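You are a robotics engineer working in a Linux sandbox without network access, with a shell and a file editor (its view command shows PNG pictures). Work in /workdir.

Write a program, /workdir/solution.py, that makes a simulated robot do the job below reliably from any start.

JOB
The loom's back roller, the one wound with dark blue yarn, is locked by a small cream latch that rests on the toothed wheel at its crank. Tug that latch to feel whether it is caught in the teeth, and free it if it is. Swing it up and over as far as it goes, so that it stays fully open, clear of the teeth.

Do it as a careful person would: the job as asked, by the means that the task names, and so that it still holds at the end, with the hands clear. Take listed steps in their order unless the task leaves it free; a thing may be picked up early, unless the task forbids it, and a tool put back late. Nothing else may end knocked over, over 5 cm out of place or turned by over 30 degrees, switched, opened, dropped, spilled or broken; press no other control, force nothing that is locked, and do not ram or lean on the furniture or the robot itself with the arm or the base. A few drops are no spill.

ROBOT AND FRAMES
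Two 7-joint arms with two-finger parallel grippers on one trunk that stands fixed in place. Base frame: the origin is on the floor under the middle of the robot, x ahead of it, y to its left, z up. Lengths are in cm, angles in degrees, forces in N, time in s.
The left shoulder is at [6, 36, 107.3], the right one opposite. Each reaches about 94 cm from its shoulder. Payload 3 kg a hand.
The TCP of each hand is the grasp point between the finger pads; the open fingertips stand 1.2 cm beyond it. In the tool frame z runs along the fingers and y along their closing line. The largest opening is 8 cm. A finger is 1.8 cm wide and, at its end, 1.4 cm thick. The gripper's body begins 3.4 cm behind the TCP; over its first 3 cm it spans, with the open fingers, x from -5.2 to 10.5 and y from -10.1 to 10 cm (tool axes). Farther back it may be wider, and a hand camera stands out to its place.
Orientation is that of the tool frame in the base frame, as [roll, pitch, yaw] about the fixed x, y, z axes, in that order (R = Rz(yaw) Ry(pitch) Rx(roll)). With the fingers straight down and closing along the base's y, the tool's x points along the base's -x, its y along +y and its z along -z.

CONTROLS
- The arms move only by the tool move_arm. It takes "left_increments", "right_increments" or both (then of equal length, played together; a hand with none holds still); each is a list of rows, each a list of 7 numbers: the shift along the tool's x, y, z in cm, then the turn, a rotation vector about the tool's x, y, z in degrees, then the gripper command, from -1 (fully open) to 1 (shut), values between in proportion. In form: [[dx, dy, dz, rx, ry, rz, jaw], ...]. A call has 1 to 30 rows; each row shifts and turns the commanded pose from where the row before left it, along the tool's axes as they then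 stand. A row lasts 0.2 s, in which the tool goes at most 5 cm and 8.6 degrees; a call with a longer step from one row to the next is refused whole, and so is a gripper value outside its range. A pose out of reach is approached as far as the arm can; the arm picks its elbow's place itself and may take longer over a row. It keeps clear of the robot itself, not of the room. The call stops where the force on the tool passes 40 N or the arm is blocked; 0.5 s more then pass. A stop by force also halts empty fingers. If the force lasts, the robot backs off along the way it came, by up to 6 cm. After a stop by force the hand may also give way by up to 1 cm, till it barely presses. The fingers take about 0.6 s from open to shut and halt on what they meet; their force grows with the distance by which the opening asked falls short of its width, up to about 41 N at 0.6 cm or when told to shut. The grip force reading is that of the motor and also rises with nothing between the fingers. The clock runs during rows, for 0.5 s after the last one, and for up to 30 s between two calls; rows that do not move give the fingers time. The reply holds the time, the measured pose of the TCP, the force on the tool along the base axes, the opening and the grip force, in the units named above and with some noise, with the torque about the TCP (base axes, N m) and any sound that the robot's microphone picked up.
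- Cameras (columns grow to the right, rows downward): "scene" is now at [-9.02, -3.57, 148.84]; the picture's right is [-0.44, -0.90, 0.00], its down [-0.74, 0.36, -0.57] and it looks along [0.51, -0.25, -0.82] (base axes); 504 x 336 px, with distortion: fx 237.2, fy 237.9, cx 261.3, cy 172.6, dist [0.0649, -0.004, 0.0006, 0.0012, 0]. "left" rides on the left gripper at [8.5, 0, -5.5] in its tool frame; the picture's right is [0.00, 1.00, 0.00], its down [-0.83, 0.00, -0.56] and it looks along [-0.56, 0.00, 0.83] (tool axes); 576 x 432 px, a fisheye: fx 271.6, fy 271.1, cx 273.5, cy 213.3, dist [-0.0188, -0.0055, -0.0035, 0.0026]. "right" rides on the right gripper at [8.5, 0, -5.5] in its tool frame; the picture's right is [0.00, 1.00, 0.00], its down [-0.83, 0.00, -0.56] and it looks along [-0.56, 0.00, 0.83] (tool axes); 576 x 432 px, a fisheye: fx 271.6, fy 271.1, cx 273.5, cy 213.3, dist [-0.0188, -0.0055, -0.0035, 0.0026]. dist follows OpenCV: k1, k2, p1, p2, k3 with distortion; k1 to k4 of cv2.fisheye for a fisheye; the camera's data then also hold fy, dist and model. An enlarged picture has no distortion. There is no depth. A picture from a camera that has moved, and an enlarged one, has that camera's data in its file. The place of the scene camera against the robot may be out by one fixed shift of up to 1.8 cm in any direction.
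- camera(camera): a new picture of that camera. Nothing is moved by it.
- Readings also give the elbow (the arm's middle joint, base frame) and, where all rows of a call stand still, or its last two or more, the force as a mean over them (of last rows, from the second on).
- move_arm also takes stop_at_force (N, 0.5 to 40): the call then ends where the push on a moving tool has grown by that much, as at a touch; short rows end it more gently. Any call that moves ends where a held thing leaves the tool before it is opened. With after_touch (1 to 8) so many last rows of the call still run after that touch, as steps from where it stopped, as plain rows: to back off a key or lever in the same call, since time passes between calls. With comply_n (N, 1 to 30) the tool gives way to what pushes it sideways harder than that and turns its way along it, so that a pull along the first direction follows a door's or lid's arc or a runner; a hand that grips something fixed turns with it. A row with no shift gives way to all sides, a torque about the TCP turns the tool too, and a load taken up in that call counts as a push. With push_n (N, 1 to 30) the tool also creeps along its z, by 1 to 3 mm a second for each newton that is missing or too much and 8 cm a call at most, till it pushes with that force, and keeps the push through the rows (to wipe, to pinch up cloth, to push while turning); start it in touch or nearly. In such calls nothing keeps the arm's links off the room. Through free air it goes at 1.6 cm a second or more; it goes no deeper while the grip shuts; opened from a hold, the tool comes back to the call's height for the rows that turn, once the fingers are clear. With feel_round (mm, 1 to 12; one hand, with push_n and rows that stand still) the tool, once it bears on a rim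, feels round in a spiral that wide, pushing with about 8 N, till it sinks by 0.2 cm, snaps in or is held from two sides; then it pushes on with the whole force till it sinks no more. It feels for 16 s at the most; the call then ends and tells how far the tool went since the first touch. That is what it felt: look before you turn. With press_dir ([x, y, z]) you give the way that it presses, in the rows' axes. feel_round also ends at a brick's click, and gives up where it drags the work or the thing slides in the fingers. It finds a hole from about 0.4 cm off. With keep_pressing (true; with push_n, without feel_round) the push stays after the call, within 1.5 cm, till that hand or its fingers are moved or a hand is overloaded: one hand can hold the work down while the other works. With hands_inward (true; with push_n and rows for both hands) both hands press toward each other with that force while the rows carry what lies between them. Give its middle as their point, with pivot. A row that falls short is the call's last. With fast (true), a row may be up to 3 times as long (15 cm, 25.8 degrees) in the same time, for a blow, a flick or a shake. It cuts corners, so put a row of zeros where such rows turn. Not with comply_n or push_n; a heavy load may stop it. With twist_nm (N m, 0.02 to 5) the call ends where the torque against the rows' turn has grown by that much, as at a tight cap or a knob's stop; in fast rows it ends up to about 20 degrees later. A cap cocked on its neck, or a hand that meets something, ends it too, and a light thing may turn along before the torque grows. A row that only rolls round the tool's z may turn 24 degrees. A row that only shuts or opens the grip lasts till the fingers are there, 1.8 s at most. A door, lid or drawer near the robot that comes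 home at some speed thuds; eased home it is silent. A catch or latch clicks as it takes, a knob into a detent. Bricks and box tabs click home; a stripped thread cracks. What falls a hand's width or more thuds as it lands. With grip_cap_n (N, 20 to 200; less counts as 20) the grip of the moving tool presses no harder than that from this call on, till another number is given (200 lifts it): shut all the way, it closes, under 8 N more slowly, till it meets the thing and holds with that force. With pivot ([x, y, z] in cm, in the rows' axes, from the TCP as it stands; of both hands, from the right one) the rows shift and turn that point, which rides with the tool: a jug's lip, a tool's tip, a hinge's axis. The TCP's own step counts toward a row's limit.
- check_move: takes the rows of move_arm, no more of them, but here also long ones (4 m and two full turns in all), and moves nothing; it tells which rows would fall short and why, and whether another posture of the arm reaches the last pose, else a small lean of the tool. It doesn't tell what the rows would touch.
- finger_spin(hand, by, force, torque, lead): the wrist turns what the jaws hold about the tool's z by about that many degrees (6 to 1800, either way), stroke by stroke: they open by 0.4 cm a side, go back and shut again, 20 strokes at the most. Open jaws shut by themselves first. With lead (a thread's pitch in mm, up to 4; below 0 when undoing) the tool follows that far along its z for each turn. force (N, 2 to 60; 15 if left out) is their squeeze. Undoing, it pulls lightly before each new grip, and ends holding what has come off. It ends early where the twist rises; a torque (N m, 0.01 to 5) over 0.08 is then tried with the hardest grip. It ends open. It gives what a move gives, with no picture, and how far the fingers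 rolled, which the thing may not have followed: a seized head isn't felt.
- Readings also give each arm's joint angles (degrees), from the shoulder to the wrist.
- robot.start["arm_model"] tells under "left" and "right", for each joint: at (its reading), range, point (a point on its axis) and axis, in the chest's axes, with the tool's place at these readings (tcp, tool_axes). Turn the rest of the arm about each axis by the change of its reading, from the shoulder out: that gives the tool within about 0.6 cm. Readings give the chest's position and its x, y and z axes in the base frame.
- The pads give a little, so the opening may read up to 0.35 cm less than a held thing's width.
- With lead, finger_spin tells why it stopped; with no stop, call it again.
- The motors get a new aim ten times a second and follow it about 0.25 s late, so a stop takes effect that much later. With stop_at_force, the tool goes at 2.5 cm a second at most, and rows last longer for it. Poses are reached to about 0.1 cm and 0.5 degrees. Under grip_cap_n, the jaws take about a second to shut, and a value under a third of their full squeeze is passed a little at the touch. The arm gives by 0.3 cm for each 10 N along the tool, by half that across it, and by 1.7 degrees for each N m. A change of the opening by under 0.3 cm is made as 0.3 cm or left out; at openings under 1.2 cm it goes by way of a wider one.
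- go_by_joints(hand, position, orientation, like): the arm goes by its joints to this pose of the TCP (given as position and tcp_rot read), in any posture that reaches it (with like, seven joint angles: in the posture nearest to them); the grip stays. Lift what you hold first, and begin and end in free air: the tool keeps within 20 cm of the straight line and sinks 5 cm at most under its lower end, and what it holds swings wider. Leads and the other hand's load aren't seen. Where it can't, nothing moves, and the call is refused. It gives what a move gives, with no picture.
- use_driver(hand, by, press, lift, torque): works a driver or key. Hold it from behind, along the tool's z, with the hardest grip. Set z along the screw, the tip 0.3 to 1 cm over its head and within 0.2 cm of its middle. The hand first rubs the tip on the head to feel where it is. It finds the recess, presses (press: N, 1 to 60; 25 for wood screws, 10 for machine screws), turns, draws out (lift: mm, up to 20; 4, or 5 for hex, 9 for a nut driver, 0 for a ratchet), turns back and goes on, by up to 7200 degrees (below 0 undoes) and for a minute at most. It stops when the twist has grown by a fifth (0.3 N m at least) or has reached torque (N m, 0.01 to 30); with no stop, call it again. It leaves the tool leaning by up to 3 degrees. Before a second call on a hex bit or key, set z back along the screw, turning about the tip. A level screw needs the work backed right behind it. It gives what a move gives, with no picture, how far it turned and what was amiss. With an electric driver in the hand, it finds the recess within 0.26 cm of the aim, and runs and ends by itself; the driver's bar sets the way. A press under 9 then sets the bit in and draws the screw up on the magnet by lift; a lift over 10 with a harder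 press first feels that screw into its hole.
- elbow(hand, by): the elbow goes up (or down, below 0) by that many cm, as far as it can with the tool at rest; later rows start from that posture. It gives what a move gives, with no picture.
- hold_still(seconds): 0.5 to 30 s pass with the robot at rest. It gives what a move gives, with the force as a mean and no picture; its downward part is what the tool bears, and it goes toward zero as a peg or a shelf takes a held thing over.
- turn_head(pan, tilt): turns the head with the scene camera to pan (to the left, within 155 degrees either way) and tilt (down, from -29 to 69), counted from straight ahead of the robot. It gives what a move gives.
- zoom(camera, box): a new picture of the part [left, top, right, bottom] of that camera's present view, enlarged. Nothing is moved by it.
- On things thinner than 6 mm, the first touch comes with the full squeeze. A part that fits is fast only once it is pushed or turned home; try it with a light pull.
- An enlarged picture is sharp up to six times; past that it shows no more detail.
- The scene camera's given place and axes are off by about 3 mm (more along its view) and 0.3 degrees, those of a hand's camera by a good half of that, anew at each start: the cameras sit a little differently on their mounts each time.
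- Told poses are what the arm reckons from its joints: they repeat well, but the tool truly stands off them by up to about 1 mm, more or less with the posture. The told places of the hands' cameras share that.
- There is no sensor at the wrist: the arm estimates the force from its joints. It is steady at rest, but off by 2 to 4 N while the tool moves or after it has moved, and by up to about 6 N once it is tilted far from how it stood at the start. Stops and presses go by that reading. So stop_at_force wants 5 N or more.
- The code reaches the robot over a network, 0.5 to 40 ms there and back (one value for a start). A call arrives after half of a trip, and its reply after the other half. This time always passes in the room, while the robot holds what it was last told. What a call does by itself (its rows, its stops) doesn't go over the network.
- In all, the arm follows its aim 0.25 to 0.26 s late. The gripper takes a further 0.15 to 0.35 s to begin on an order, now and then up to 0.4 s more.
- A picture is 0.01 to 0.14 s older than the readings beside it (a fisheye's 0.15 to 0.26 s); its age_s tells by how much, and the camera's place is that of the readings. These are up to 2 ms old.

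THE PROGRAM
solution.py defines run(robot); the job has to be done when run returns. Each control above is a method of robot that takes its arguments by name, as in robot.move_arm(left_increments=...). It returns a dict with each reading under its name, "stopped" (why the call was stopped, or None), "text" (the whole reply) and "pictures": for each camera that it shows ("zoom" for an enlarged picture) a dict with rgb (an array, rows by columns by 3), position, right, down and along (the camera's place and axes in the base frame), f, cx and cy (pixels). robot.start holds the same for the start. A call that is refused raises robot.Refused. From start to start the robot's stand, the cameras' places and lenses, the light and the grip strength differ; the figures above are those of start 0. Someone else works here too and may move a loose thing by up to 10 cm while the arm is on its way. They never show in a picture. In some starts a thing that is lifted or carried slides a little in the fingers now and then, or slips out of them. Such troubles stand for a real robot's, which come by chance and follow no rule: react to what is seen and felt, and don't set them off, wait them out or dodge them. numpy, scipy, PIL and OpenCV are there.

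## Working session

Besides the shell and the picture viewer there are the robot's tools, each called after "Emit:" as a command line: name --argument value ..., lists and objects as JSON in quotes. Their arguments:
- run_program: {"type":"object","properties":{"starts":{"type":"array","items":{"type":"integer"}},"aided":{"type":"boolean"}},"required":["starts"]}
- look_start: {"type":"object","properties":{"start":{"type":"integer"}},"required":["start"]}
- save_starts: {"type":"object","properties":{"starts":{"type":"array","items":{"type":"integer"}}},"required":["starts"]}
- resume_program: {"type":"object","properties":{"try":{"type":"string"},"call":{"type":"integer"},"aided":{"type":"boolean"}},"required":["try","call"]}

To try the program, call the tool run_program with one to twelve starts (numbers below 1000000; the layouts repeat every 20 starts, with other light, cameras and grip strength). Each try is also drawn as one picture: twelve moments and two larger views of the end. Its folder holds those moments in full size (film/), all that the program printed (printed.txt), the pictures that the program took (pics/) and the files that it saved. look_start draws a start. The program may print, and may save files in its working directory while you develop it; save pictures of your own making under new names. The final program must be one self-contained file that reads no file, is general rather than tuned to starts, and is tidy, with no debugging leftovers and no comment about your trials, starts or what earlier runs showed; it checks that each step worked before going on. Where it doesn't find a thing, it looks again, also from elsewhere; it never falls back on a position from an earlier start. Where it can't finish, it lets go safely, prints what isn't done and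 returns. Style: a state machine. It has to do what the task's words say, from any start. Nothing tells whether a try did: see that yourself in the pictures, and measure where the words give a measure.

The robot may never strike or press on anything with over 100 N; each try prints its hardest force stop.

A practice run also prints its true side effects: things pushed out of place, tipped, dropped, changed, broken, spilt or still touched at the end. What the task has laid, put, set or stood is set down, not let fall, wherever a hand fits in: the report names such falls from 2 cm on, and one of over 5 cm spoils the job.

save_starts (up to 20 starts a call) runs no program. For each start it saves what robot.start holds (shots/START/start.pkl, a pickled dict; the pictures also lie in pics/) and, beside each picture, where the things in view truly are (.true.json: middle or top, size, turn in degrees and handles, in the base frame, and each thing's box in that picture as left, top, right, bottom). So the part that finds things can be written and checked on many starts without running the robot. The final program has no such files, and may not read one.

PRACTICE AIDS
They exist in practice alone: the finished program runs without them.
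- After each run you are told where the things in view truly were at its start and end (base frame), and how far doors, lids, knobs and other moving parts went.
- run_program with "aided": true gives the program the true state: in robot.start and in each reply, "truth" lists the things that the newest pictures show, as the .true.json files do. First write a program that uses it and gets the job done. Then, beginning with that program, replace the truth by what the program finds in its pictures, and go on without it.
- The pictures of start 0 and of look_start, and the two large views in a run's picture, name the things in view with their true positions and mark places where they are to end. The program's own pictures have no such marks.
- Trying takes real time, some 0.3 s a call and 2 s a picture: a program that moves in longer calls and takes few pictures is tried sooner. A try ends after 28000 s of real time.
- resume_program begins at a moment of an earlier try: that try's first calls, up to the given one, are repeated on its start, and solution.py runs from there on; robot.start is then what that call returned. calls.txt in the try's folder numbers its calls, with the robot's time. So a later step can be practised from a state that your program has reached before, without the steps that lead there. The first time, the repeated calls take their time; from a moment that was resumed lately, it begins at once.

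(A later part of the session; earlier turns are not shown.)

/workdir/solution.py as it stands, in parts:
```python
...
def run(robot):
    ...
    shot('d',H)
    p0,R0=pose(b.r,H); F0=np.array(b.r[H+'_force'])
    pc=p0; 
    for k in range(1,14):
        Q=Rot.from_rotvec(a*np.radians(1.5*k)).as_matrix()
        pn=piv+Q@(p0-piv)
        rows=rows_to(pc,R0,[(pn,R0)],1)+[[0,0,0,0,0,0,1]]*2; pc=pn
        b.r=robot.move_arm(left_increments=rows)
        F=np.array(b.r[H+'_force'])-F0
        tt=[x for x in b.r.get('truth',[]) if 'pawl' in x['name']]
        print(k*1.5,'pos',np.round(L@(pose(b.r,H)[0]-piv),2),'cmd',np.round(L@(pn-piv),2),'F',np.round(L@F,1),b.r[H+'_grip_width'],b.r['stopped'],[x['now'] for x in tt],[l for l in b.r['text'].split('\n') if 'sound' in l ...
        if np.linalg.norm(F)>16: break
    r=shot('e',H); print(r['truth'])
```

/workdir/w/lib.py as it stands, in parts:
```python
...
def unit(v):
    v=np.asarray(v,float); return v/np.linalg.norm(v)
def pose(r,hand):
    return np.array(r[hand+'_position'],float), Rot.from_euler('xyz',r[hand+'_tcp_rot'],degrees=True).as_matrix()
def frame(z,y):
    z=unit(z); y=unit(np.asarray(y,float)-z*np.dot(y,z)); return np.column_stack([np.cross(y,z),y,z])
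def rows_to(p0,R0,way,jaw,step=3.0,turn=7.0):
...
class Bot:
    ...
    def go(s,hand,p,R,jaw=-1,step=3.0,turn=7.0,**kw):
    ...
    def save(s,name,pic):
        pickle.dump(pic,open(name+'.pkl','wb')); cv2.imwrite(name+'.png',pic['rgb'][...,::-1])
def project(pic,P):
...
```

View /workdir/w/a.png

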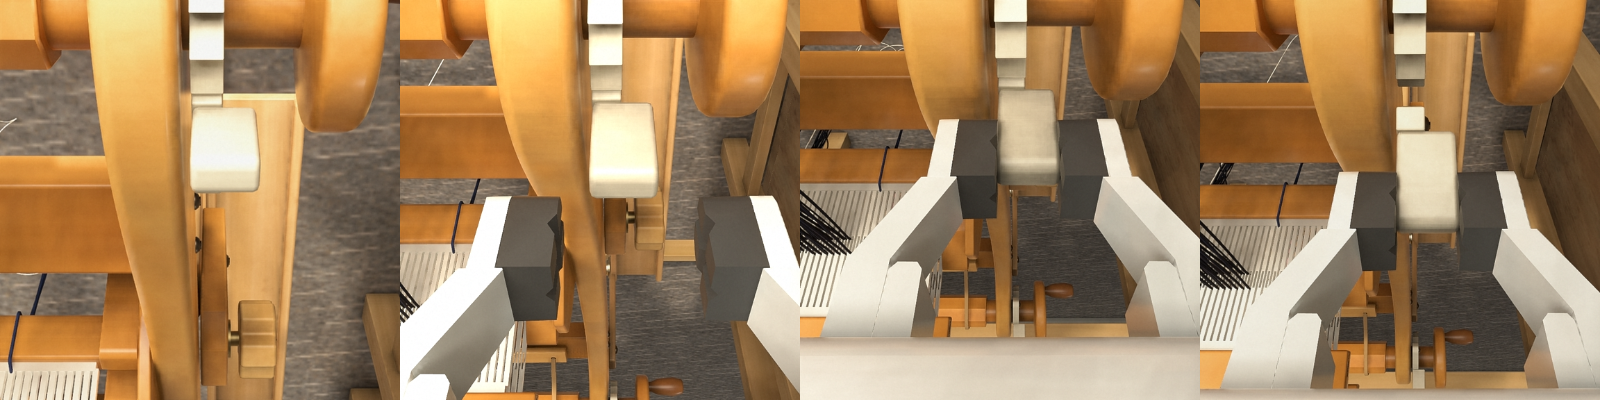

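```bash
cd /workdir; cat > w/e3.py <<'EOF'
def run(robot):
    import sys
    sys.stdout=open('log.txt','w',buffering=1)
    b=Bot(robot)
    t=[x for x in robot.start['truth'] if 'pawl' in x['name']][0]
    piv=np.array(t['pivot']); a=unit(t['axis']); Z=np.array([0,0,1.]); u=np.cross(Z,a); L=np.array([u,a,Z])
    H='left'
    def shot(name,hand):
        c=piv+Z*2
        pic=robot.camera(camera=hand)['pictures'][hand]; b.save(name,pic)
        px=project(pic,c)[0]; d=np.linalg.norm(c-pic['position']); h=pic['f']*6/d
        r=robot.zoom(camera=hand,box=[max(0,int(px[0]-h)),max(0,int(px[1]-h)),min(576,int(px[0]+h)),min(432,int(px[1]+h))])
        b.save(name+'z',r['pictures']['zoom']); return r
    Q=lambda d: Rot.from_rotvec(a*np.radians(d)).as_matrix()
    p,R=pose(b.r,'right'); b.go('right',p+[-10,-15,8],R)
    b.go(H,piv+2*u+Z*10+a*9,frame(-Z,-u)); shot('v',H)
    g=piv+2.3*u+0.5*a+4.1*Z
    R=frame(-Z,a)
    b.go(H,g+5*Z,R,jaw=0.2)
    b.go(H,g,R,jaw=0.2,step=0.5,stop_at_force=8)
    b.r=robot.move_arm(left_increments=[[0,0,0,0,0,0,1]]*4,grip_cap_n=20)
    p0,R0=pose(b.r,H); F0=np.array(b.r[H+'_mean force'])
    pc,Rc=p0,R0
    for ang in [2,4,6,8,10,13,16,20,30,40,50,60,70,80,90,94,97,100,102,104,106]:
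        pn=piv+Q(ang)@(p0-piv); Rn=Q(min(ang,25))@R0
        rows=rows_to(pc,Rc,[(pn,Rn)],1,0.3,3)+[[0,0,0,0,0,0,1]]*2; pc,Rc=pn,Rn
        b.r=robot.move_arm(left_increments=rows)
        F=np.array(b.r[H+'_mean force'])-F0
        rad=unit(L@(pn-piv)*[1,0,1]); tan=np.array([-rad[2],0,rad[0]])
        tt=[x for x in b.r.get('truth',[]) if 'pawl' in x['name']]
        print(ang,[x['now'] for x in tt],'err t,r',np.round([tan@L@(pose(b.r,H)[0]-pn),rad@L@(pose(b.r,H)[0]-pn)],2),'F t,r,a',np.round([tan@L@F,rad@L@F,a@F],1),b.r[H+'_grip_width'],b.r['stopped'],[l for l in b.r['text'].split('\n') if 'sound' in l or 'hear' in l])
        if np.linalg.norm(F)>14: break
    shot('e',H)
    b.r=robot.move_arm(left_increments=[[0,0,0,0,0,0,0.2]]*4)
    p,R=pose(b.r,H); b.go(H,p-6*R[:,2],R,jaw=0.2)
    b.go(H,piv+2*u+Z*10+a*9,frame(-Z,-u)); shot('w',H)
EOF
cat w/lib.py w/e3.py > solution.py
```

```text
(no output)
```

Emit:
run_program --starts '[0,2,3,4,5,11]' --aided true

```text
start 0: the program crashed; ended at 30 s after 21 calls; force stops 0; side effects: warp pawl is still touched; picture: runs/005_start0/film.png
truly, at the start (base frame, cm): warp beam pawl middle [70.4, -6.2, 80.2], turned to -0.0 degrees (shut 0.0, open 100.0); cone of yarn middle [72.5, 41.4, 80.5], turned -65.0 degrees; cone of yarn middle [61.9, 50.6, 80.5], turned -65.0 degrees
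truly, at the end (base frame, cm): warp beam pawl middle [72.4, -4.1, 80.6], turned to 71.7 degrees (shut 0.0, open 100.0); warp bundle middle [92.1, -1.4, 74.4]; warp bundle middle [93.8, -3.6, 74.0]; warp bundle middle [95.7, -5.5, 73.1]; warp bundle middle [95.6, -9.6, 71.4]; warp bundle middle [97.9, -11.7, 71.2]; warp bundle middle [99.9, -13.8, 71.3]; warp bundle middle [102.0, -16.0, 71.4]; warp beam crank middle [93.0, -32.9, 77.5], turned to -0.0 degrees (shut 0.0, open 360.0); warp bundle middle [104.5, -17.8, 70.6]; warp bundle middle [106.4, -20.2, 71.1]; rear heddle middle [108.4, -18.9, 75.3], turned 135.0 degrees; front heddle middle [112.7, -14.6, 75.1], turned 135.0 degrees; warp bundle middle [108.6, -22.3, 70.9]; knot tail middle [107.5, 12.6, 62.6]; knot tail middle [108.6, 10.4, 62.8]
truly, parts that move: warp beam pawl turns from 0 (shut) to 100 (open) degrees: -0 at the start, -0 to 71.7 on the way, 71.7 at the end; warp beam crank turns from 0 (shut) to 360 (open) degrees: -0 at the start, -0 to -0 on the way, -0 at the end
Traceback (most recent call last):
  File "solution.py", line 79, in run
    F=np.array(b.r[H+'_mean force'])-F0
               ~~~^^^^^^^^^^^^^^^^^
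KeyError: 'left_mean force'

start 2: the program ran to its end; ended at 43 s after 33 calls; force stops 0; side effects: none; picture: runs/005_start2/film.png
truly, at the start (base frame, cm): warp beam pawl middle [66.8, -2.6, 80.2], turned to -0.0 degrees (shut 0.0, open 100.0); cone of yarn middle [68.9, 44.9, 80.5], turned -65.0 degrees; warp bundle middle [88.6, 2.1, 74.4]; cone of yarn middle [58.3, 54.1, 80.5], turned -65.0 degrees; warp bundle middle [90.2, 0.0, 74.0]; warp beam crank middle [89.4, -29.3, 77.5], turned to -0.0 degrees (shut 0.0, open 360.0)
truly, at the end (base frame, cm): warp beam pawl middle [69.5, 0.1, 79.7], turned to 100.0 degrees (shut 0.0, open 100.0); warp bundle middle [88.6, 2.1, 74.4]; warp bundle middle [90.2, 0.0, 74.0]; warp bundle middle [92.2, -1.9, 73.1]; warp bundle middle [92.1, -6.0, 71.4]; warp bundle middle [94.3, -8.2, 71.2]; warp bundle middle [96.4, -10.3, 71.3]; cone of yarn middle [68.9, 44.9, 80.5], turned -65.0 degrees; warp bundle middle [98.5, -12.5, 71.4]; warp beam crank middle [89.4, -29.3, 77.5], turned to -0.0 degrees (shut 0.0, open 360.0)
truly, parts that move: warp beam pawl turns from 0 (shut) to 100 (open) degrees: -0 at the start, -0 to 100 on the way, 100 at the end; warp beam crank turns from 0 (shut) to 360 (open) degrees: -0 at the start, -0 to -0 on the way, -0 at the end

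start 3: the program crashed; ended at 30 s after 21 calls; force stops 0; side effects: warp pawl is still touched; picture: runs/005_start3/film.png
truly, at the start (base frame, cm): warp beam pawl middle [70.4, -6.2, 80.2], turned to -0.0 degrees (shut 0.0, open 100.0); cone of yarn middle [72.5, 41.4, 80.5], turned -65.0 degrees; cone of yarn middle [61.9, 50.6, 80.5], turned -65.0 degrees
truly, at the end (base frame, cm): warp beam pawl middle [72.6, -3.9, 80.4], turned to 77.3 degrees (shut 0.0, open 100.0); warp bundle middle [92.1, -1.4, 74.4]; warp bundle middle [93.8, -3.6, 74.0]; warp bundle middle [95.7, -5.4, 73.1]; warp bundle middle [95.6, -9.6, 71.4]; warp bundle middle [97.9, -11.7, 71.2]; warp bundle middle [99.9, -13.8, 71.3]; warp bundle middle [102.0, -16.0, 71.4]; warp bundle middle [104.5, -17.8, 70.6]; warp beam crank middle [93.0, -32.9, 77.5], turned to -0.0 degrees (shut 0.0, open 360.0); warp bundle middle [106.4, -20.2, 71.1]; rear heddle middle [108.4, -18.9, 75.3], turned 135.0 degrees; knot tail middle [103.8, -5.3, 53.7]; front heddle middle [112.7, -14.6, 75.1], turned 135.0 degrees; warp bundle middle [108.6, -22.3, 70.9]; knot tail middle [107.5, 12.6, 62.6]
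truly, parts that move: warp beam pawl turns from 0 (shut) to 100 (open) degrees: -0 at the start, -0 to 77.3 on the way, 77.3 at the end; warp beam crank turns from 0 (shut) to 360 (open) degrees: -0 at the start, -0 to -0 on the way, -0 at the end
Traceback (most recent call last):
  File "solution.py", line 79, in run
    F=np.array(b.r[H+'_mean force'])-F0
               ~~~^^^^^^^^^^^^^^^^^
KeyError: 'left_mean force'

start 4: the program ran to its end; ended at 43 s after 32 calls; force stops 0; side effects: none; picture: runs/005_start4/film.png
truly, at the start (base frame, cm): warp beam pawl middle [63.3, 0.9, 80.2], turned to -0.0 degrees (shut 0.0, open 100.0); cone of yarn middle [65.4, 48.4, 80.5], turned -65.0 degrees; cone of yarn middle [54.8, 57.6, 80.5], turned -65.0 degrees
truly, at the end (base frame, cm): warp beam pawl middle [66.0, 3.6, 79.7], turned to 100.0 degrees (shut 0.0, open 100.0); warp bundle middle [85.0, 5.7, 74.4]; warp bundle middle [86.7, 3.5, 74.0]; warp bundle middle [88.6, 1.6, 73.1]; warp bundle middle [88.6, -2.5, 71.4]; warp bundle middle [90.8, -4.6, 71.2]; warp bundle middle [92.9, -6.7, 71.3]; cone of yarn middle [65.4, 48.4, 80.5], turned -65.0 degrees; warp bundle middle [94.9, -9.0, 71.4]; warp beam crank middle [85.9, -25.8, 77.5], turned to -0.0 degrees (shut 0.0, open 360.0)
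truly, parts that move: warp beam pawl turns from 0 (shut) to 100 (open) degrees: -0 at the start, -0 to 100 on the way, 100 at the end; warp beam crank turns from 0 (shut) to 360 (open) degrees: -0 at the start, -0 to -0 on the way, -0 at the end

start 5: the program ran to its end; ended at 44 s after 33 calls; force stops 0; side effects: none; picture: runs/005_start5/film.png
truly, at the start (base frame, cm): warp beam pawl middle [66.8, -2.6, 80.2], turned to -0.0 degrees (shut 0.0, open 100.0); cone of yarn middle [68.9, 44.9, 80.5], turned -65.0 degrees; cone of yarn middle [58.3, 54.1, 80.5], turned -65.0 degrees; warp beam crank middle [89.4, -29.3, 77.5], turned to -0.0 degrees (shut 0.0, open 360.0)
truly, at the end (base frame, cm): warp beam pawl middle [69.5, 0.1, 79.7], turned to 100.0 degrees (shut 0.0, open 100.0); warp bundle middle [88.6, 2.1, 74.4]; warp bundle middle [90.2, 0.0, 74.0]; warp bundle middle [92.2, -1.9, 73.1]; warp bundle middle [92.1, -6.0, 71.4]; warp bundle middle [94.3, -8.2, 71.2]; warp bundle middle [96.4, -10.3, 71.3]; cone of yarn middle [68.9, 44.9, 80.5], turned -65.0 degrees; warp bundle middle [98.5, -12.5, 71.4]; warp beam crank middle [89.4, -29.3, 77.5], turned to -0.0 degrees (shut 0.0, open 360.0)
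truly, parts that move: warp beam pawl turns from 0 (shut) to 100 (open) degrees: -0 at the start, -0 to 100 on the way, 100 at the end; warp beam crank turns from 0 (shut) to 360 (open) degrees: -0 at the start, -0 to -0 on the way, -0 at the end

start 11: the program crashed; ended at 22 s after 16 calls; force stops 0; side effects: warp pawl is still touched; picture: runs/005_start11/film.png
truly, at the start (base frame, cm): warp beam pawl middle [73.9, -2.6, 80.2], turned to -0.0 degrees (shut 0.0, open 100.0); warp beam crank middle [96.5, -29.3, 77.5], turned to -0.0 degrees (shut 0.0, open 360.0); cone of yarn middle [76.0, 44.9, 80.5], turned -65.0 degrees; cone of yarn middle [65.4, 54.1, 80.5], turned -65.0 degrees
truly, at the end (base frame, cm): warp beam pawl middle [74.5, -2.0, 80.7], turned to 22.2 degrees (shut 0.0, open 100.0); warp bundle middle [95.6, 2.1, 74.4]; warp bundle middle [97.3, 0.0, 74.0]; warp bundle middle [99.2, -1.9, 73.1]; warp bundle middle [99.2, -6.0, 71.4]; marker thread middle [93.0, 2.7, 62.5]; warp bundle middle [101.4, -8.2, 71.2]; warp bundle middle [103.5, -10.3, 71.3]; warp bundle middle [105.5, -12.5, 71.4]; warp beam crank middle [96.5, -29.3, 77.5], turned to -0.0 degrees (shut 0.0, open 360.0); warp bundle middle [108.0, -14.3, 70.6]; warp bundle middle [110.0, -16.6, 71.1]; rear heddle middle [112.0, -15.3, 75.3], turned 135.0 degrees; warp bundle middle [112.1, -18.7, 70.9]; front heddle middle [116.2, -11.1, 75.1], turned 135.0 degrees; knot tail middle [107.3, -1.8, 53.7]
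truly, parts that move: warp beam pawl turns from 0 (shut) to 100 (open) degrees: -0 at the start, -0 to 22.2 on the way, 22.2 at the end; warp beam crank turns from 0 (shut) to 360 (open) degrees: -0 at the start, -0 to -0 on the way, -0 at the end
Traceback (most recent call last):
  File "solution.py", line 79, in run
    F=np.array(b.r[H+'_mean force'])-F0
               ~~~^^^^^^^^^^^^^^^^^
KeyError: 'left_mean force'
```

```bash
cd /workdir; for s in 0 2 3 4 5 11; do echo == $s; grep -v ' at ' runs/005_start$s/log.txt | sed 's/None \[\]//; s/err t,r//; s/F t,r,a//' | tr -s ' '; done; python3 -c "
import cv2,numpy as np
a=np.vstack([np.hstack([cv2.resize(cv2.imread(f'runs/005_start{s}/{i}z.png'),(400,400)) for i in 'vew']) for s in (2,4)])
cv2.imwrite('/workdir/w/a.png',a)"
```

```text
== 0
2 [2.3] [0. 0.] [-0.4 0.5 -0.3] 1.51 
4 [4.3] [0.01 0.01] [-1.1 -1.9 1.8] 1.51 
6 [6.4] [-0.01 0.02] [-1.1 -1.9 -0.7] 1.51 
8 [8.2] [-0.01 0.01] [-0.5 -4.1 -1.6] 1.51 
10 [10.2] [-0.02 0.01] [-0.8 -3. -2.4] 1.51 
13 [13.7] [0.04 0.02] [-1.4 -2.3 -0.7] 1.51 
16 [16.5] [0.02 0.02] [-1.1 -2.2 -0.9] 1.51 
20 [20.4] [-0.01 0.04] [-0.7 -4.5 -1. ] 1.51 
30 [29.7] [-0.06 0.06] [-2.7 -2.9 -1.7] 1.51 
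40 [40.2] [-0.08 0.08] [-3.1 -1. -1.8] 1.51 
50 [51.3] [-0.04 0.13] [-0.8 1.1 1.3] 1.51 
60 [61.8] [-0.02 0.16] [-1.5 0.5 1.2] 1.51 
70 [70.1] [-0.22 0.14] [-1.6 -1.4 -6.7] 1.51 
== 2
2 [1.9] [-0. 0.] [ 1. -0.8 -2.6] 1.52 
4 [4.4] [0.04 0.02] [ 1.7 -0.5 -1.8] 1.52 
6 [6.0] [-0. 0.01] [ 0.3 -1.1 -2.4] 1.52 
8 [8.0] [0.01 0.02] [-0.2 -1.5 -3.6] 1.52 
10 [9.4] [-0.04 0.02] [ 1.4 -1.7 -3.5] 1.48 
13 [12.3] [-0.05 0.02] [-0.5 -0.4 -1.3] 1.48 
16 [16.2] [0.02 0.05] [0.6 0.6 1.2] 1.48 
20 [20.0] [-0. 0.04] [-1.3 1.1 0.6] 1.48 
30 [29.8] [-0.05 0.07] [-1.1 1.6 0.6] 1.48 
40 [40.7] [-0.02 0.1 ] [-1.1 1.5 0.2] 1.48 
50 [51.3] [-0.05 0.14] [ 0.4 2.3 -1.4] 1.48 
60 [62.7] [0. 0.17] [-0.3 2.1 -0.9] 1.48 
70 [74.3] [0.04 0.17] [-1.7 4. -1.6] 1.48 
80 [84.2] [-0.06 0.15] [-2.6 1.6 -1.9] 1.48 
90 [95.6] [-0.05 0.11] [-2.9 1.6 -2. ] 1.48 
94 [99.5] [-0.1 0.1] [-3. 2.4 -0.7] 1.48 
97 [100.0] [-0.31 0.08] [-7. 2. 2.] 1.48 
100 [100.0] [-0.56 0.07] [-12.2 0.8 3.7] 1.48 
102 [100.0] [-0.71 0.04] [-14.5 -0.6 3.7] 1.48 
== 3
2 [1.6] [-0.04 0.01] [ 1. -0.6 -3.6] 1.51 
4 [3.5] [-0.04 0. ] [ 0.9 -1.3 -1.1] 1.51 
6 [5.4] [-0.06 0.01] [ 1.4 -2.8 -4. ] 1.51 
8 [7.0] [-0.08 0. ] [ 1.4 -2.4 -2.7] 1.51 
10 [9.1] [-0.1 0.02] [ 0.3 -2.1 0.3] 1.51 
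13 [12.9] [-0.02 0.01] [ 1. -2.7 -3.3] 1.51 
16 [16.5] [0.01 0.02] [ 1. -2.7 -2.3] 1.51 
20 [20.2] [-0.02 0.02] [ 3.1 -2. -3.3] 1.51 
30 [29.2] [-0.13 0.02] [-0.8 -1.9 -6.1] 1.51 
40 [39.4] [-0.17 0.03] [-2.7 0.6 -2.4] 1.51 
50 [50.7] [-0.11 0.05] [-1.2 -1.3 -4.1] 1.51 
60 [61.9] [-0.08 0.06] [-2.4 0.6 -3. ] 1.51 
70 [71.4] [-0.16 0.06] [-1.2 -0.6 -5.3] 1.51 
== 4
2 [1.5] [-0.03 0.02] [ 1.4 -1.3 -0.6] 1.49 
4 [3.1] [-0.04 0.01] [-2.5 -2.7 -0.3] 1.49 
6 [5.4] [-0.04 0.04] [-2. -2.8 0.7] 1.49 
8 [7.8] [-0.03 0. ] [-3.5 -2.1 0.5] 1.49 
10 [10.4] [0.02 0.04] [-1.9 -1.1 1.6] 1.49 
13 [12.2] [-0.04 0.03] [-0.8 -2.2 -0.3] 1.49 
16 [15.4] [-0.05 0.03] [-1.1 -0.4 2.9] 1.49 
20 [19.6] [-0.04 0.04] [-1.7 -1.1 0.3] 1.49 
30 [29.5] [-0.06 0.08] [-3.4 -0.8 -0.5] 1.49 
40 [40.8] [-0.01 0.11] [-2.5 0.7 0.2] 1.49 
50 [51.3] [-0.05 0.16] [-1.9 0.4 -1.2] 1.49 
60 [62.4] [-0.05 0.16] [-3.6 1.7 0.3] 1.49 
70 [73.6] [-0.03 0.19] [-1.9 2.2 -0.4] 1.49 
80 [84.4] [-0.05 0.17] [-1.1 2.9 -1.6] 1.49 
90 [95.5] [-0.08 0.08] [-0.4 0.8 -0.5] 1.49 
94 [100.0] [-0.06 0.08] [-2.4 3. 0.7] 1.49 
97 [100.0] [-0.31 0.07] [-6.5 2. 1. ] 1.49 
100 [100.0] [-0.54 0.04] [-13.9 0.7 5.4] 1.49 
== 5
2 [2.4] [0.04 0. ] [-1.2 -0.6 1.3] 1.52 
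4 [4.3] [ 0.02 -0.01] [ 0.9 -2.8 1. ] 1.52 
6 [6.3] [-0.01 0. ] [-1.2 -2.8 1. ] 1.52 
8 [8.6] [0.04 0.01] [-0.3 -1.5 0.8] 1.52 
10 [10.6] [0.04 0.01] [ 0.7 -2.2 1. ] 1.52 
13 [13.4] [-0. 0.01] [-0.6 -2. 3.3] 1.52 
16 [16.1] [ 0. -0.01] [-0.4 -3.3 1.1] 1.52 
20 [20.3] [-0.02 0.02] [-1.4 -1.8 2.6] 1.52 
30 [30.4] [-0.02 0.03] [-2. -1.6 -0. ] 1.52 
40 [41.3] [0.01 0.06] [-0.9 -0.9 1. ] 1.52 
50 [51.2] [-0.05 0.06] [-2.6 0.3 -0.6] 1.52 
60 [62.7] [-0. 0.09] [-0.8 1.1 1.4] 1.52 
70 [74.0] [0.04 0.11] [-1.3 0.3 1.8] 1.52 
80 [84.0] [-0.03 0.08] [-0.5 -0.1 3.1] 1.52 
90 [94.6] [-0.04 0.07] [-1.4 0.6 2.3] 1.52 
94 [99.3] [-0.03 0.04] [-1. 0.8 5. ] 1.52 
97 [100.0] [-0.21 0.02] [-5. 0.3 6.9] 1.52 
100 [100.0] [-0.45 0.01] [-9.3 -0.6 7.6] 1.52 
102 [100.0] [-0.56 -0.01] [-11.8 -0.6 9.3] 1.52 
== 11
2 [1.6] [-0.05 0.01] [ 0.2 -1.5 -0.2] 1.5 
4 [4.4] [0.04 0.03] [-0.6 -2.3 1.6] 1.5 
6 [6.2] [-0.01 0.02] [ 0.1 -1.8 -2. ] 1.5 
8 [8.4] [0.01 0.03] [-1. -1.9 0.5] 1.5 
10 [10.8] [0.05 0.05] [-1.5 -1.6 0.1] 1.5 
13 [12.8] [-0.04 0.02] [-1.9 -1.1 -2.2] 1.5 
16 [16.1] [-0. 0.04] [-1. -0.5 -3.2] 1.5 
20 [20.3] [0. 0.06] [-1. 1.3 0.5] 1.5 
```

View /workdir/w/a.png

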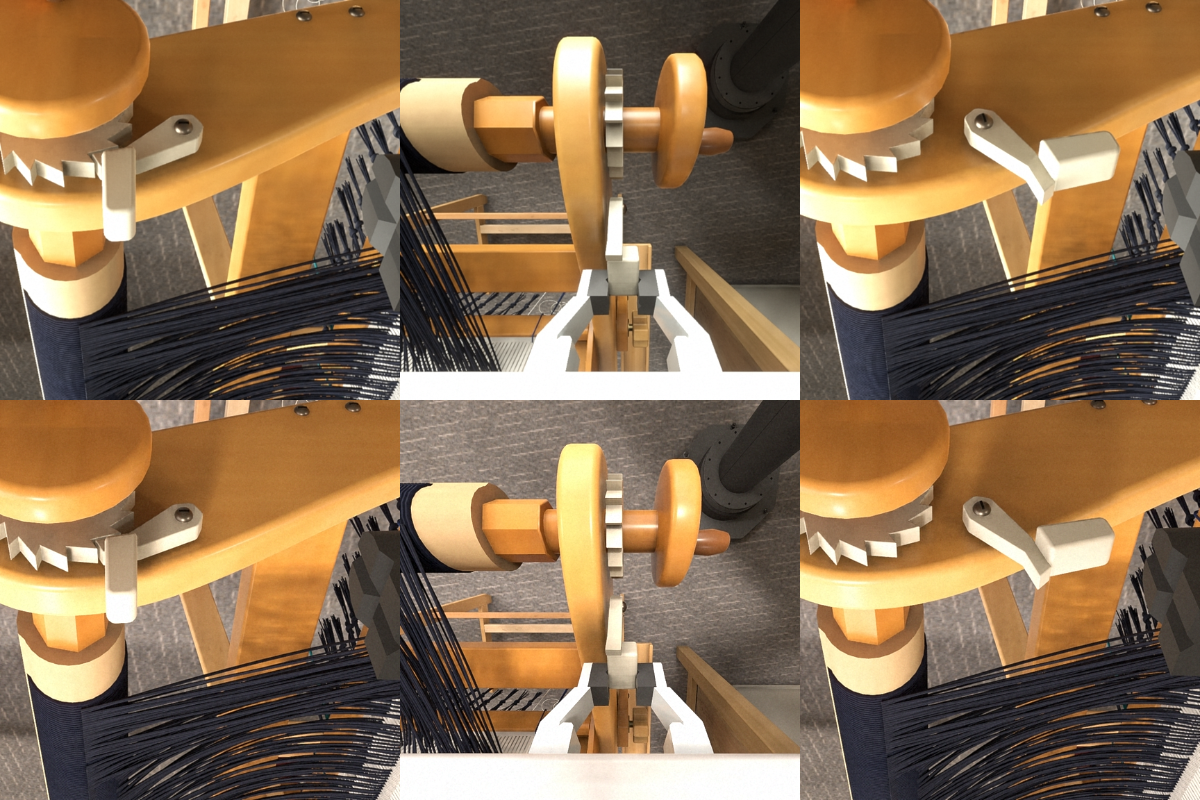

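```bash
cd /workdir; cat > w/e4.py <<'EOF'
def run(robot):
    import sys
    sys.stdout=open('log.txt','w',buffering=1)
    b=Bot(robot)
    t=[x for x in robot.start['truth'] if 'pawl' in x['name']][0]
    piv=np.array(t['pivot']); a=unit(t['axis']); Z=np.array([0,0,1.]); u=np.cross(Z,a); L=np.array([u,a,Z])
    Q=lambda d: Rot.from_rotvec(a*np.radians(d)).as_matrix()
    for H in ('left','right'):
        O='right' if H=='left' else 'left'
        p,R=pose(robot.start,O); b.go(O,[42,40 if O=='left' else -40,105],R)
        for side in (1,-1):
          for tilt in (-20,-10,0,10,20):
            R=Q(tilt)@frame(-Z,side*a)
            g=2.3*u+0.5*a+4.1*Z
            way=[(piv+g+5*Z,R)]+[(piv+Q(d)@g,R) for d in range(0,101,10)]+[(piv+Q(100)@g+4*Z,R)]
            rows=rows_to(*pose(b.r,H),way,-1,100,180)
            r=robot.check_move(**{H+'_increments':rows})
            print(H,side,tilt,r['text'][:230], [k for k in r if k not in('text','truth')] if tilt==-20 else '')
        b.go(O,p,pose(robot.start,O)[1])
EOF
cat w/lib.py w/e4.py > solution.py
```

```text
(no output)
```

Emit:
run_program --starts '[11,0]' --aided true

```text
start 11: the program ran to its end; ended at 10 s after 24 calls; force stops 0; side effects: none; picture: runs/006_start11/film.png
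truly, at the start (base frame, cm): warp beam pawl middle [73.9, -2.6, 80.2], turned to -0.0 degrees (shut 0.0, open 100.0); warp beam crank middle [96.5, -29.3, 77.5], turned to -0.0 degrees (shut 0.0, open 360.0); cone of yarn middle [76.0, 44.9, 80.5], turned -65.0 degrees; cone of yarn middle [65.4, 54.1, 80.5], turned -65.0 degrees
truly, at the end (base frame, cm): warp beam pawl middle [73.9, -2.6, 80.2], turned to -0.0 degrees (shut 0.0, open 100.0); warp beam crank middle [96.5, -29.3, 77.5], turned to -0.0 degrees (shut 0.0, open 360.0); cone of yarn middle [76.0, 44.9, 80.5], turned -65.0 degrees; cone of yarn middle [65.4, 54.1, 80.5], turned -65.0 degrees
truly, parts that move: warp beam pawl turns from 0 (shut) to 100 (open) degrees: -0 at the start, -0 to -0 on the way, -0 at the end; warp beam crank turns from 0 (shut) to 360 (open) degrees: -0 at the start, -0 to -0 on the way, -0 at the end

start 0: the program ran to its end; ended at 9 s after 24 calls; force stops 0; side effects: none; picture: runs/006_start0/film.png
truly, at the start (base frame, cm): warp beam pawl middle [70.4, -6.2, 80.2], turned to -0.0 degrees (shut 0.0, open 100.0); cone of yarn middle [72.5, 41.4, 80.5], turned -65.0 degrees; cone of yarn middle [61.9, 50.6, 80.5], turned -65.0 degrees
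truly, at the end (base frame, cm): warp beam pawl middle [70.4, -6.2, 80.2], turned to -0.0 degrees (shut 0.0, open 100.0); cone of yarn middle [72.5, 41.4, 80.5], turned -65.0 degrees; cone of yarn middle [61.9, 50.6, 80.5], turned -65.0 degrees
truly, parts that move: warp beam pawl turns from 0 (shut) to 100 (open) degrees: -0 at the start, -0 to -0 on the way, -0 at the end
```

```bash
cd /workdir; cut -c1-260 runs/006_start11/log.txt; cut -c1-150 runs/006_start0/log.txt
```

```text
right at [ 41.93 -39.98 104.98] err 0.08 0.17 F [-0.8, 0.2, -0.6] J [-1.4, -32.3, -4.8, 153.3, -2.9, 58.8, -4.0] w 7.99
left 1 -20 every row is in reach ['stopped', 'every row is in reach', 'pictures']
left 1 -10 every row is in reach 
left 1 0 every row is in reach 
left 1 10 left hand would fall short: row 11, 12 (row 11: the arm is stretched; short by 0.9 cm and 0.0 degrees; no clear posture reaches the last pose from here; it does with the tool turned by [-21.0, -21.0, 5.0] degrees about the base ax 
left 1 20 left hand would fall short: row 6, 7, 8, 9, 10, 11, 12, 13 (row 6: the arm is stretched; short by 0.8 cm and 0.0 degrees; no clear posture reaches the last pose from here; it does with the tool turned by [-20.0, -20.0, 10.0] degre 
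left -1 -20 every row is in reach ['stopped', 'every row is in reach', 'pictures']
left -1 -10 every row is in reach 
left -1 0 every row is in reach 
left -1 10 left hand would fall short: row 11, 12, 13 (row 11: the arm is stretched; short by 0.8 cm and 0.0 degrees; no clear posture reaches the last pose from here; it does with the tool turned by [0.0, -30.0, 4.0] degrees about the base  
left -1 20 left hand would fall short: row 6, 7, 8, 9, 10, 11, 12, 13 (row 6: the arm is stretched; short by 0.9 cm and 0.0 degrees; no clear posture reaches the last pose from here; it does with the tool turned by [1.0, -29.0, 7.0] degrees  
right at [ 63.51 -28.59  95.33] err 0.05 0.22 F [-0.7, -0.7, 0.3] J [5.3, 13.7, 2.1, 119.1, -0.7, 47.4, 7.8] w 7.99
left at [ 41.99  39.9  104.91] err 0.13 0.14 F [0.7, 1.0, -2.1] J [0.6, -32.2, -6.6, 153.2, -3.9, 58.8, -3.0] w 7.99
right 1 -20 every row is in reach ['stopped', 'every row is in reach', 'pictures']
right 1 -10 every row is in reach 
right 1 0 right hand would fall short: row 11, 12, 13 (row 11: the arm is stretched; short by 1.0 cm and 0.0 degrees; no clear posture reaches the last pose from here; it does with the tool turned by [21.0, -21.0, 0.0] degrees about the bas 
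right 1 10 right hand would fall short: row 6, 7, 8, 9, 10, 11, 12, 13 (row 6: the arm is stretched; short by 0.9 cm and 0.0 degrees; no clear posture reaches the last pose from here; it does with the tool turned by [21.0, -21.0, 0.0] degree 
right 1 20 right hand would fall short: row 1, 2, 3, 4, 5, 6, 7, 8, 9, 10, 11, 12, 13 (row 1: the arm is stretched; short by 1.7 cm and 3.0 degrees; no clear posture reaches the last pose from here) 
right -1 -20 right hand would fall short: row 2, 3, 4, 5, 6, 7, 8, 9, 10, 11, 12, 13 (row 2: joint 7 at its end (1 is at the shoulder); short by 1.0 cm and 0.0 degrees; another posture of the arm reaches the last pose) ['stopped', 'right hand would fall short'
right -1 -10 right hand would fall short: row 1, 2, 3, 4, 5, 6, 7, 8, 9, 10, 11, 12, 13 (row 1: joint 7 at its end (1 is at the shoulder); short by 1.6 cm and 7.0 degrees; another posture of the arm reaches the last pose) 
right -1 0 right hand would fall short: row 1, 2, 3, 4, 5, 6, 7, 8, 9, 10, 11, 12, 13 (row 1: joint 7 at its end (1 is at the shoulder); short by 2.5 cm and 12.0 degrees; no clear posture reaches the last pose from here; it does with the too 
right -1 10 right hand would fall short: row 1, 2, 3, 4, 5, 6, 7, 8, 9, 10, 11, 12, 13 (row 1: joint 7 at its end (1 is at the shoulder); short by 3.3 cm and 15.0 degrees; no clear posture reaches the last pose from here; it does with the too 
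right -1 20 right hand would fall short: row 1, 2, 3, 4, 5, 6, 7, 8, 9, 10, 11, 12, 13 (row 1: joint 7 at its end (1 is at the shoulder); short by 4.1 cm and 19.0 degrees; no clear posture reaches the last pose from here) 
left at [ 61.52  18.02 105.55] err 0.06 0.0 F [0.6, 2.3, -1.1] J [11.1, 6.9, 7.1, 112.2, -1.0, 61.0, 18.6] w 7.99
right at [ 42.02 -40.08 105.04] err 0.09 0.17 F [0.9, 0.0, -0.6] J [-0.6, -32.2, -5.6, 153.0, -3.4, 59.0, -3.7] w 7.99
left 1 -20 every row is in reach ['stopped', 'every row is in reach', 'pictures']
left 1 -10 every row is in reach 
left 1 0 every row is in reach 
left 1 10 every row is in reach 
left 1 20 every row is in reach 
left -1 -20 every row is in reach ['stopped', 'every row is in reach', 'pictures']
left -1 -10 every row is in reach 
left -1 0 every row is in reach 
left -1 10 every row is in reach 
left -1 20 every row is in reach 
right at [ 51.62 -25.76  96.18] err 0.15 0.14 F [-0.3, -1.0, 0.3] J [7.3, -4.3, 5.4, 141.4, 0.5, 43.0, 12.3] w 7.99
left at [ 42.    40.09 104.97] err 0.09 0.14 F [0.1, -0.2, 0.2] J [0.4, -32.2, -6.7, 153.1, -4.0, 58.9, -3.2] w 7.99
right 1 -20 every row is in reach ['stopped', 'every row is in reach', 'pictures']
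right 1 -10 every row is in reach 
right 1 0 every row is in reach 
right 1 10 every row is in reach 
right 1 20 right hand would fall short: row 7, 8, 9, 10, 11, 12, 13 (row 7: the arm is stretched; short by 0.7 cm and 0.0 degrees; no clear posture re
right -1 -20 right hand would fall short: row 9, 10, 11, 12, 13 (row 9: joint 7 at its end (1 is at the shoulder); short by 0.6 cm and 0.0 degrees; an
right -1 -10 right hand would fall short: row 1, 2, 3, 4, 5, 6, 7, 8, 9, 10, 11, 12, 13 (row 1: joint 7 at its end (1 is at the shoulder); short by 0.
right -1 0 right hand would fall short: row 1, 2, 3, 4, 5, 6, 7, 8, 9, 10, 11, 12, 13 (row 1: joint 7 at its end (1 is at the shoulder); short by 1.3 
right -1 10 right hand would fall short: row 1, 2, 3, 4, 5, 6, 7, 8, 9, 10, 11, 12, 13 (row 1: joint 7 at its end (1 is at the shoulder); short by 2.0
right -1 20 right hand would fall short: row 1, 2, 3, 4, 5, 6, 7, 8, 9, 10, 11, 12, 13 (row 1: joint 7 at its end (1 is at the shoulder); short by 2.6
left at [57.62 19.09 98.43] err 0.07 0.14 F [-0.1, 0.2, 0.2] J [11.0, 5.3, 7.2, 125.5, -1.0, 49.3, 18.9] w 7.99
```

```bash
cd /workdir; python3 - <<'EOF'
s=open('w/e3.py').read()
s=s.replace("g=piv+2.3*u+0.5*a+4.1*Z","g=piv+2.3*u+0.5*a+4.25*Z")
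s=s.replace("pn=piv+Q(ang)@(p0-piv); Rn=Q(min(ang,25))@R0","pn=piv+Q(ang)@(p0-0.5*Z-piv)+0.5*Z; Rn=R0")
s=s.replace("F=np.array(b.r[H+'_mean force'])-F0","F=np.array(b.r[H+'_force'])-F0\n        if H+'_mean force' not in b.r: print('NOMEAN',[l for l in b.r['text'].split('\\n') if not l.startswith(('right_','left_','chest','head'))])")
s=s.replace("[2,4,6,8,10,13,16,20,30,40,50,60,70,80,90,94,97,100,102,104,106]","[4,8,14,40,70,90,96,100,103,106,109]")
s=s.replace("    shot('e',H)\n","")
open('w/e3.py','w').write(s)
EOF
cat w/lib.py w/e3.py > solution.py
```

```text
(no output)
```

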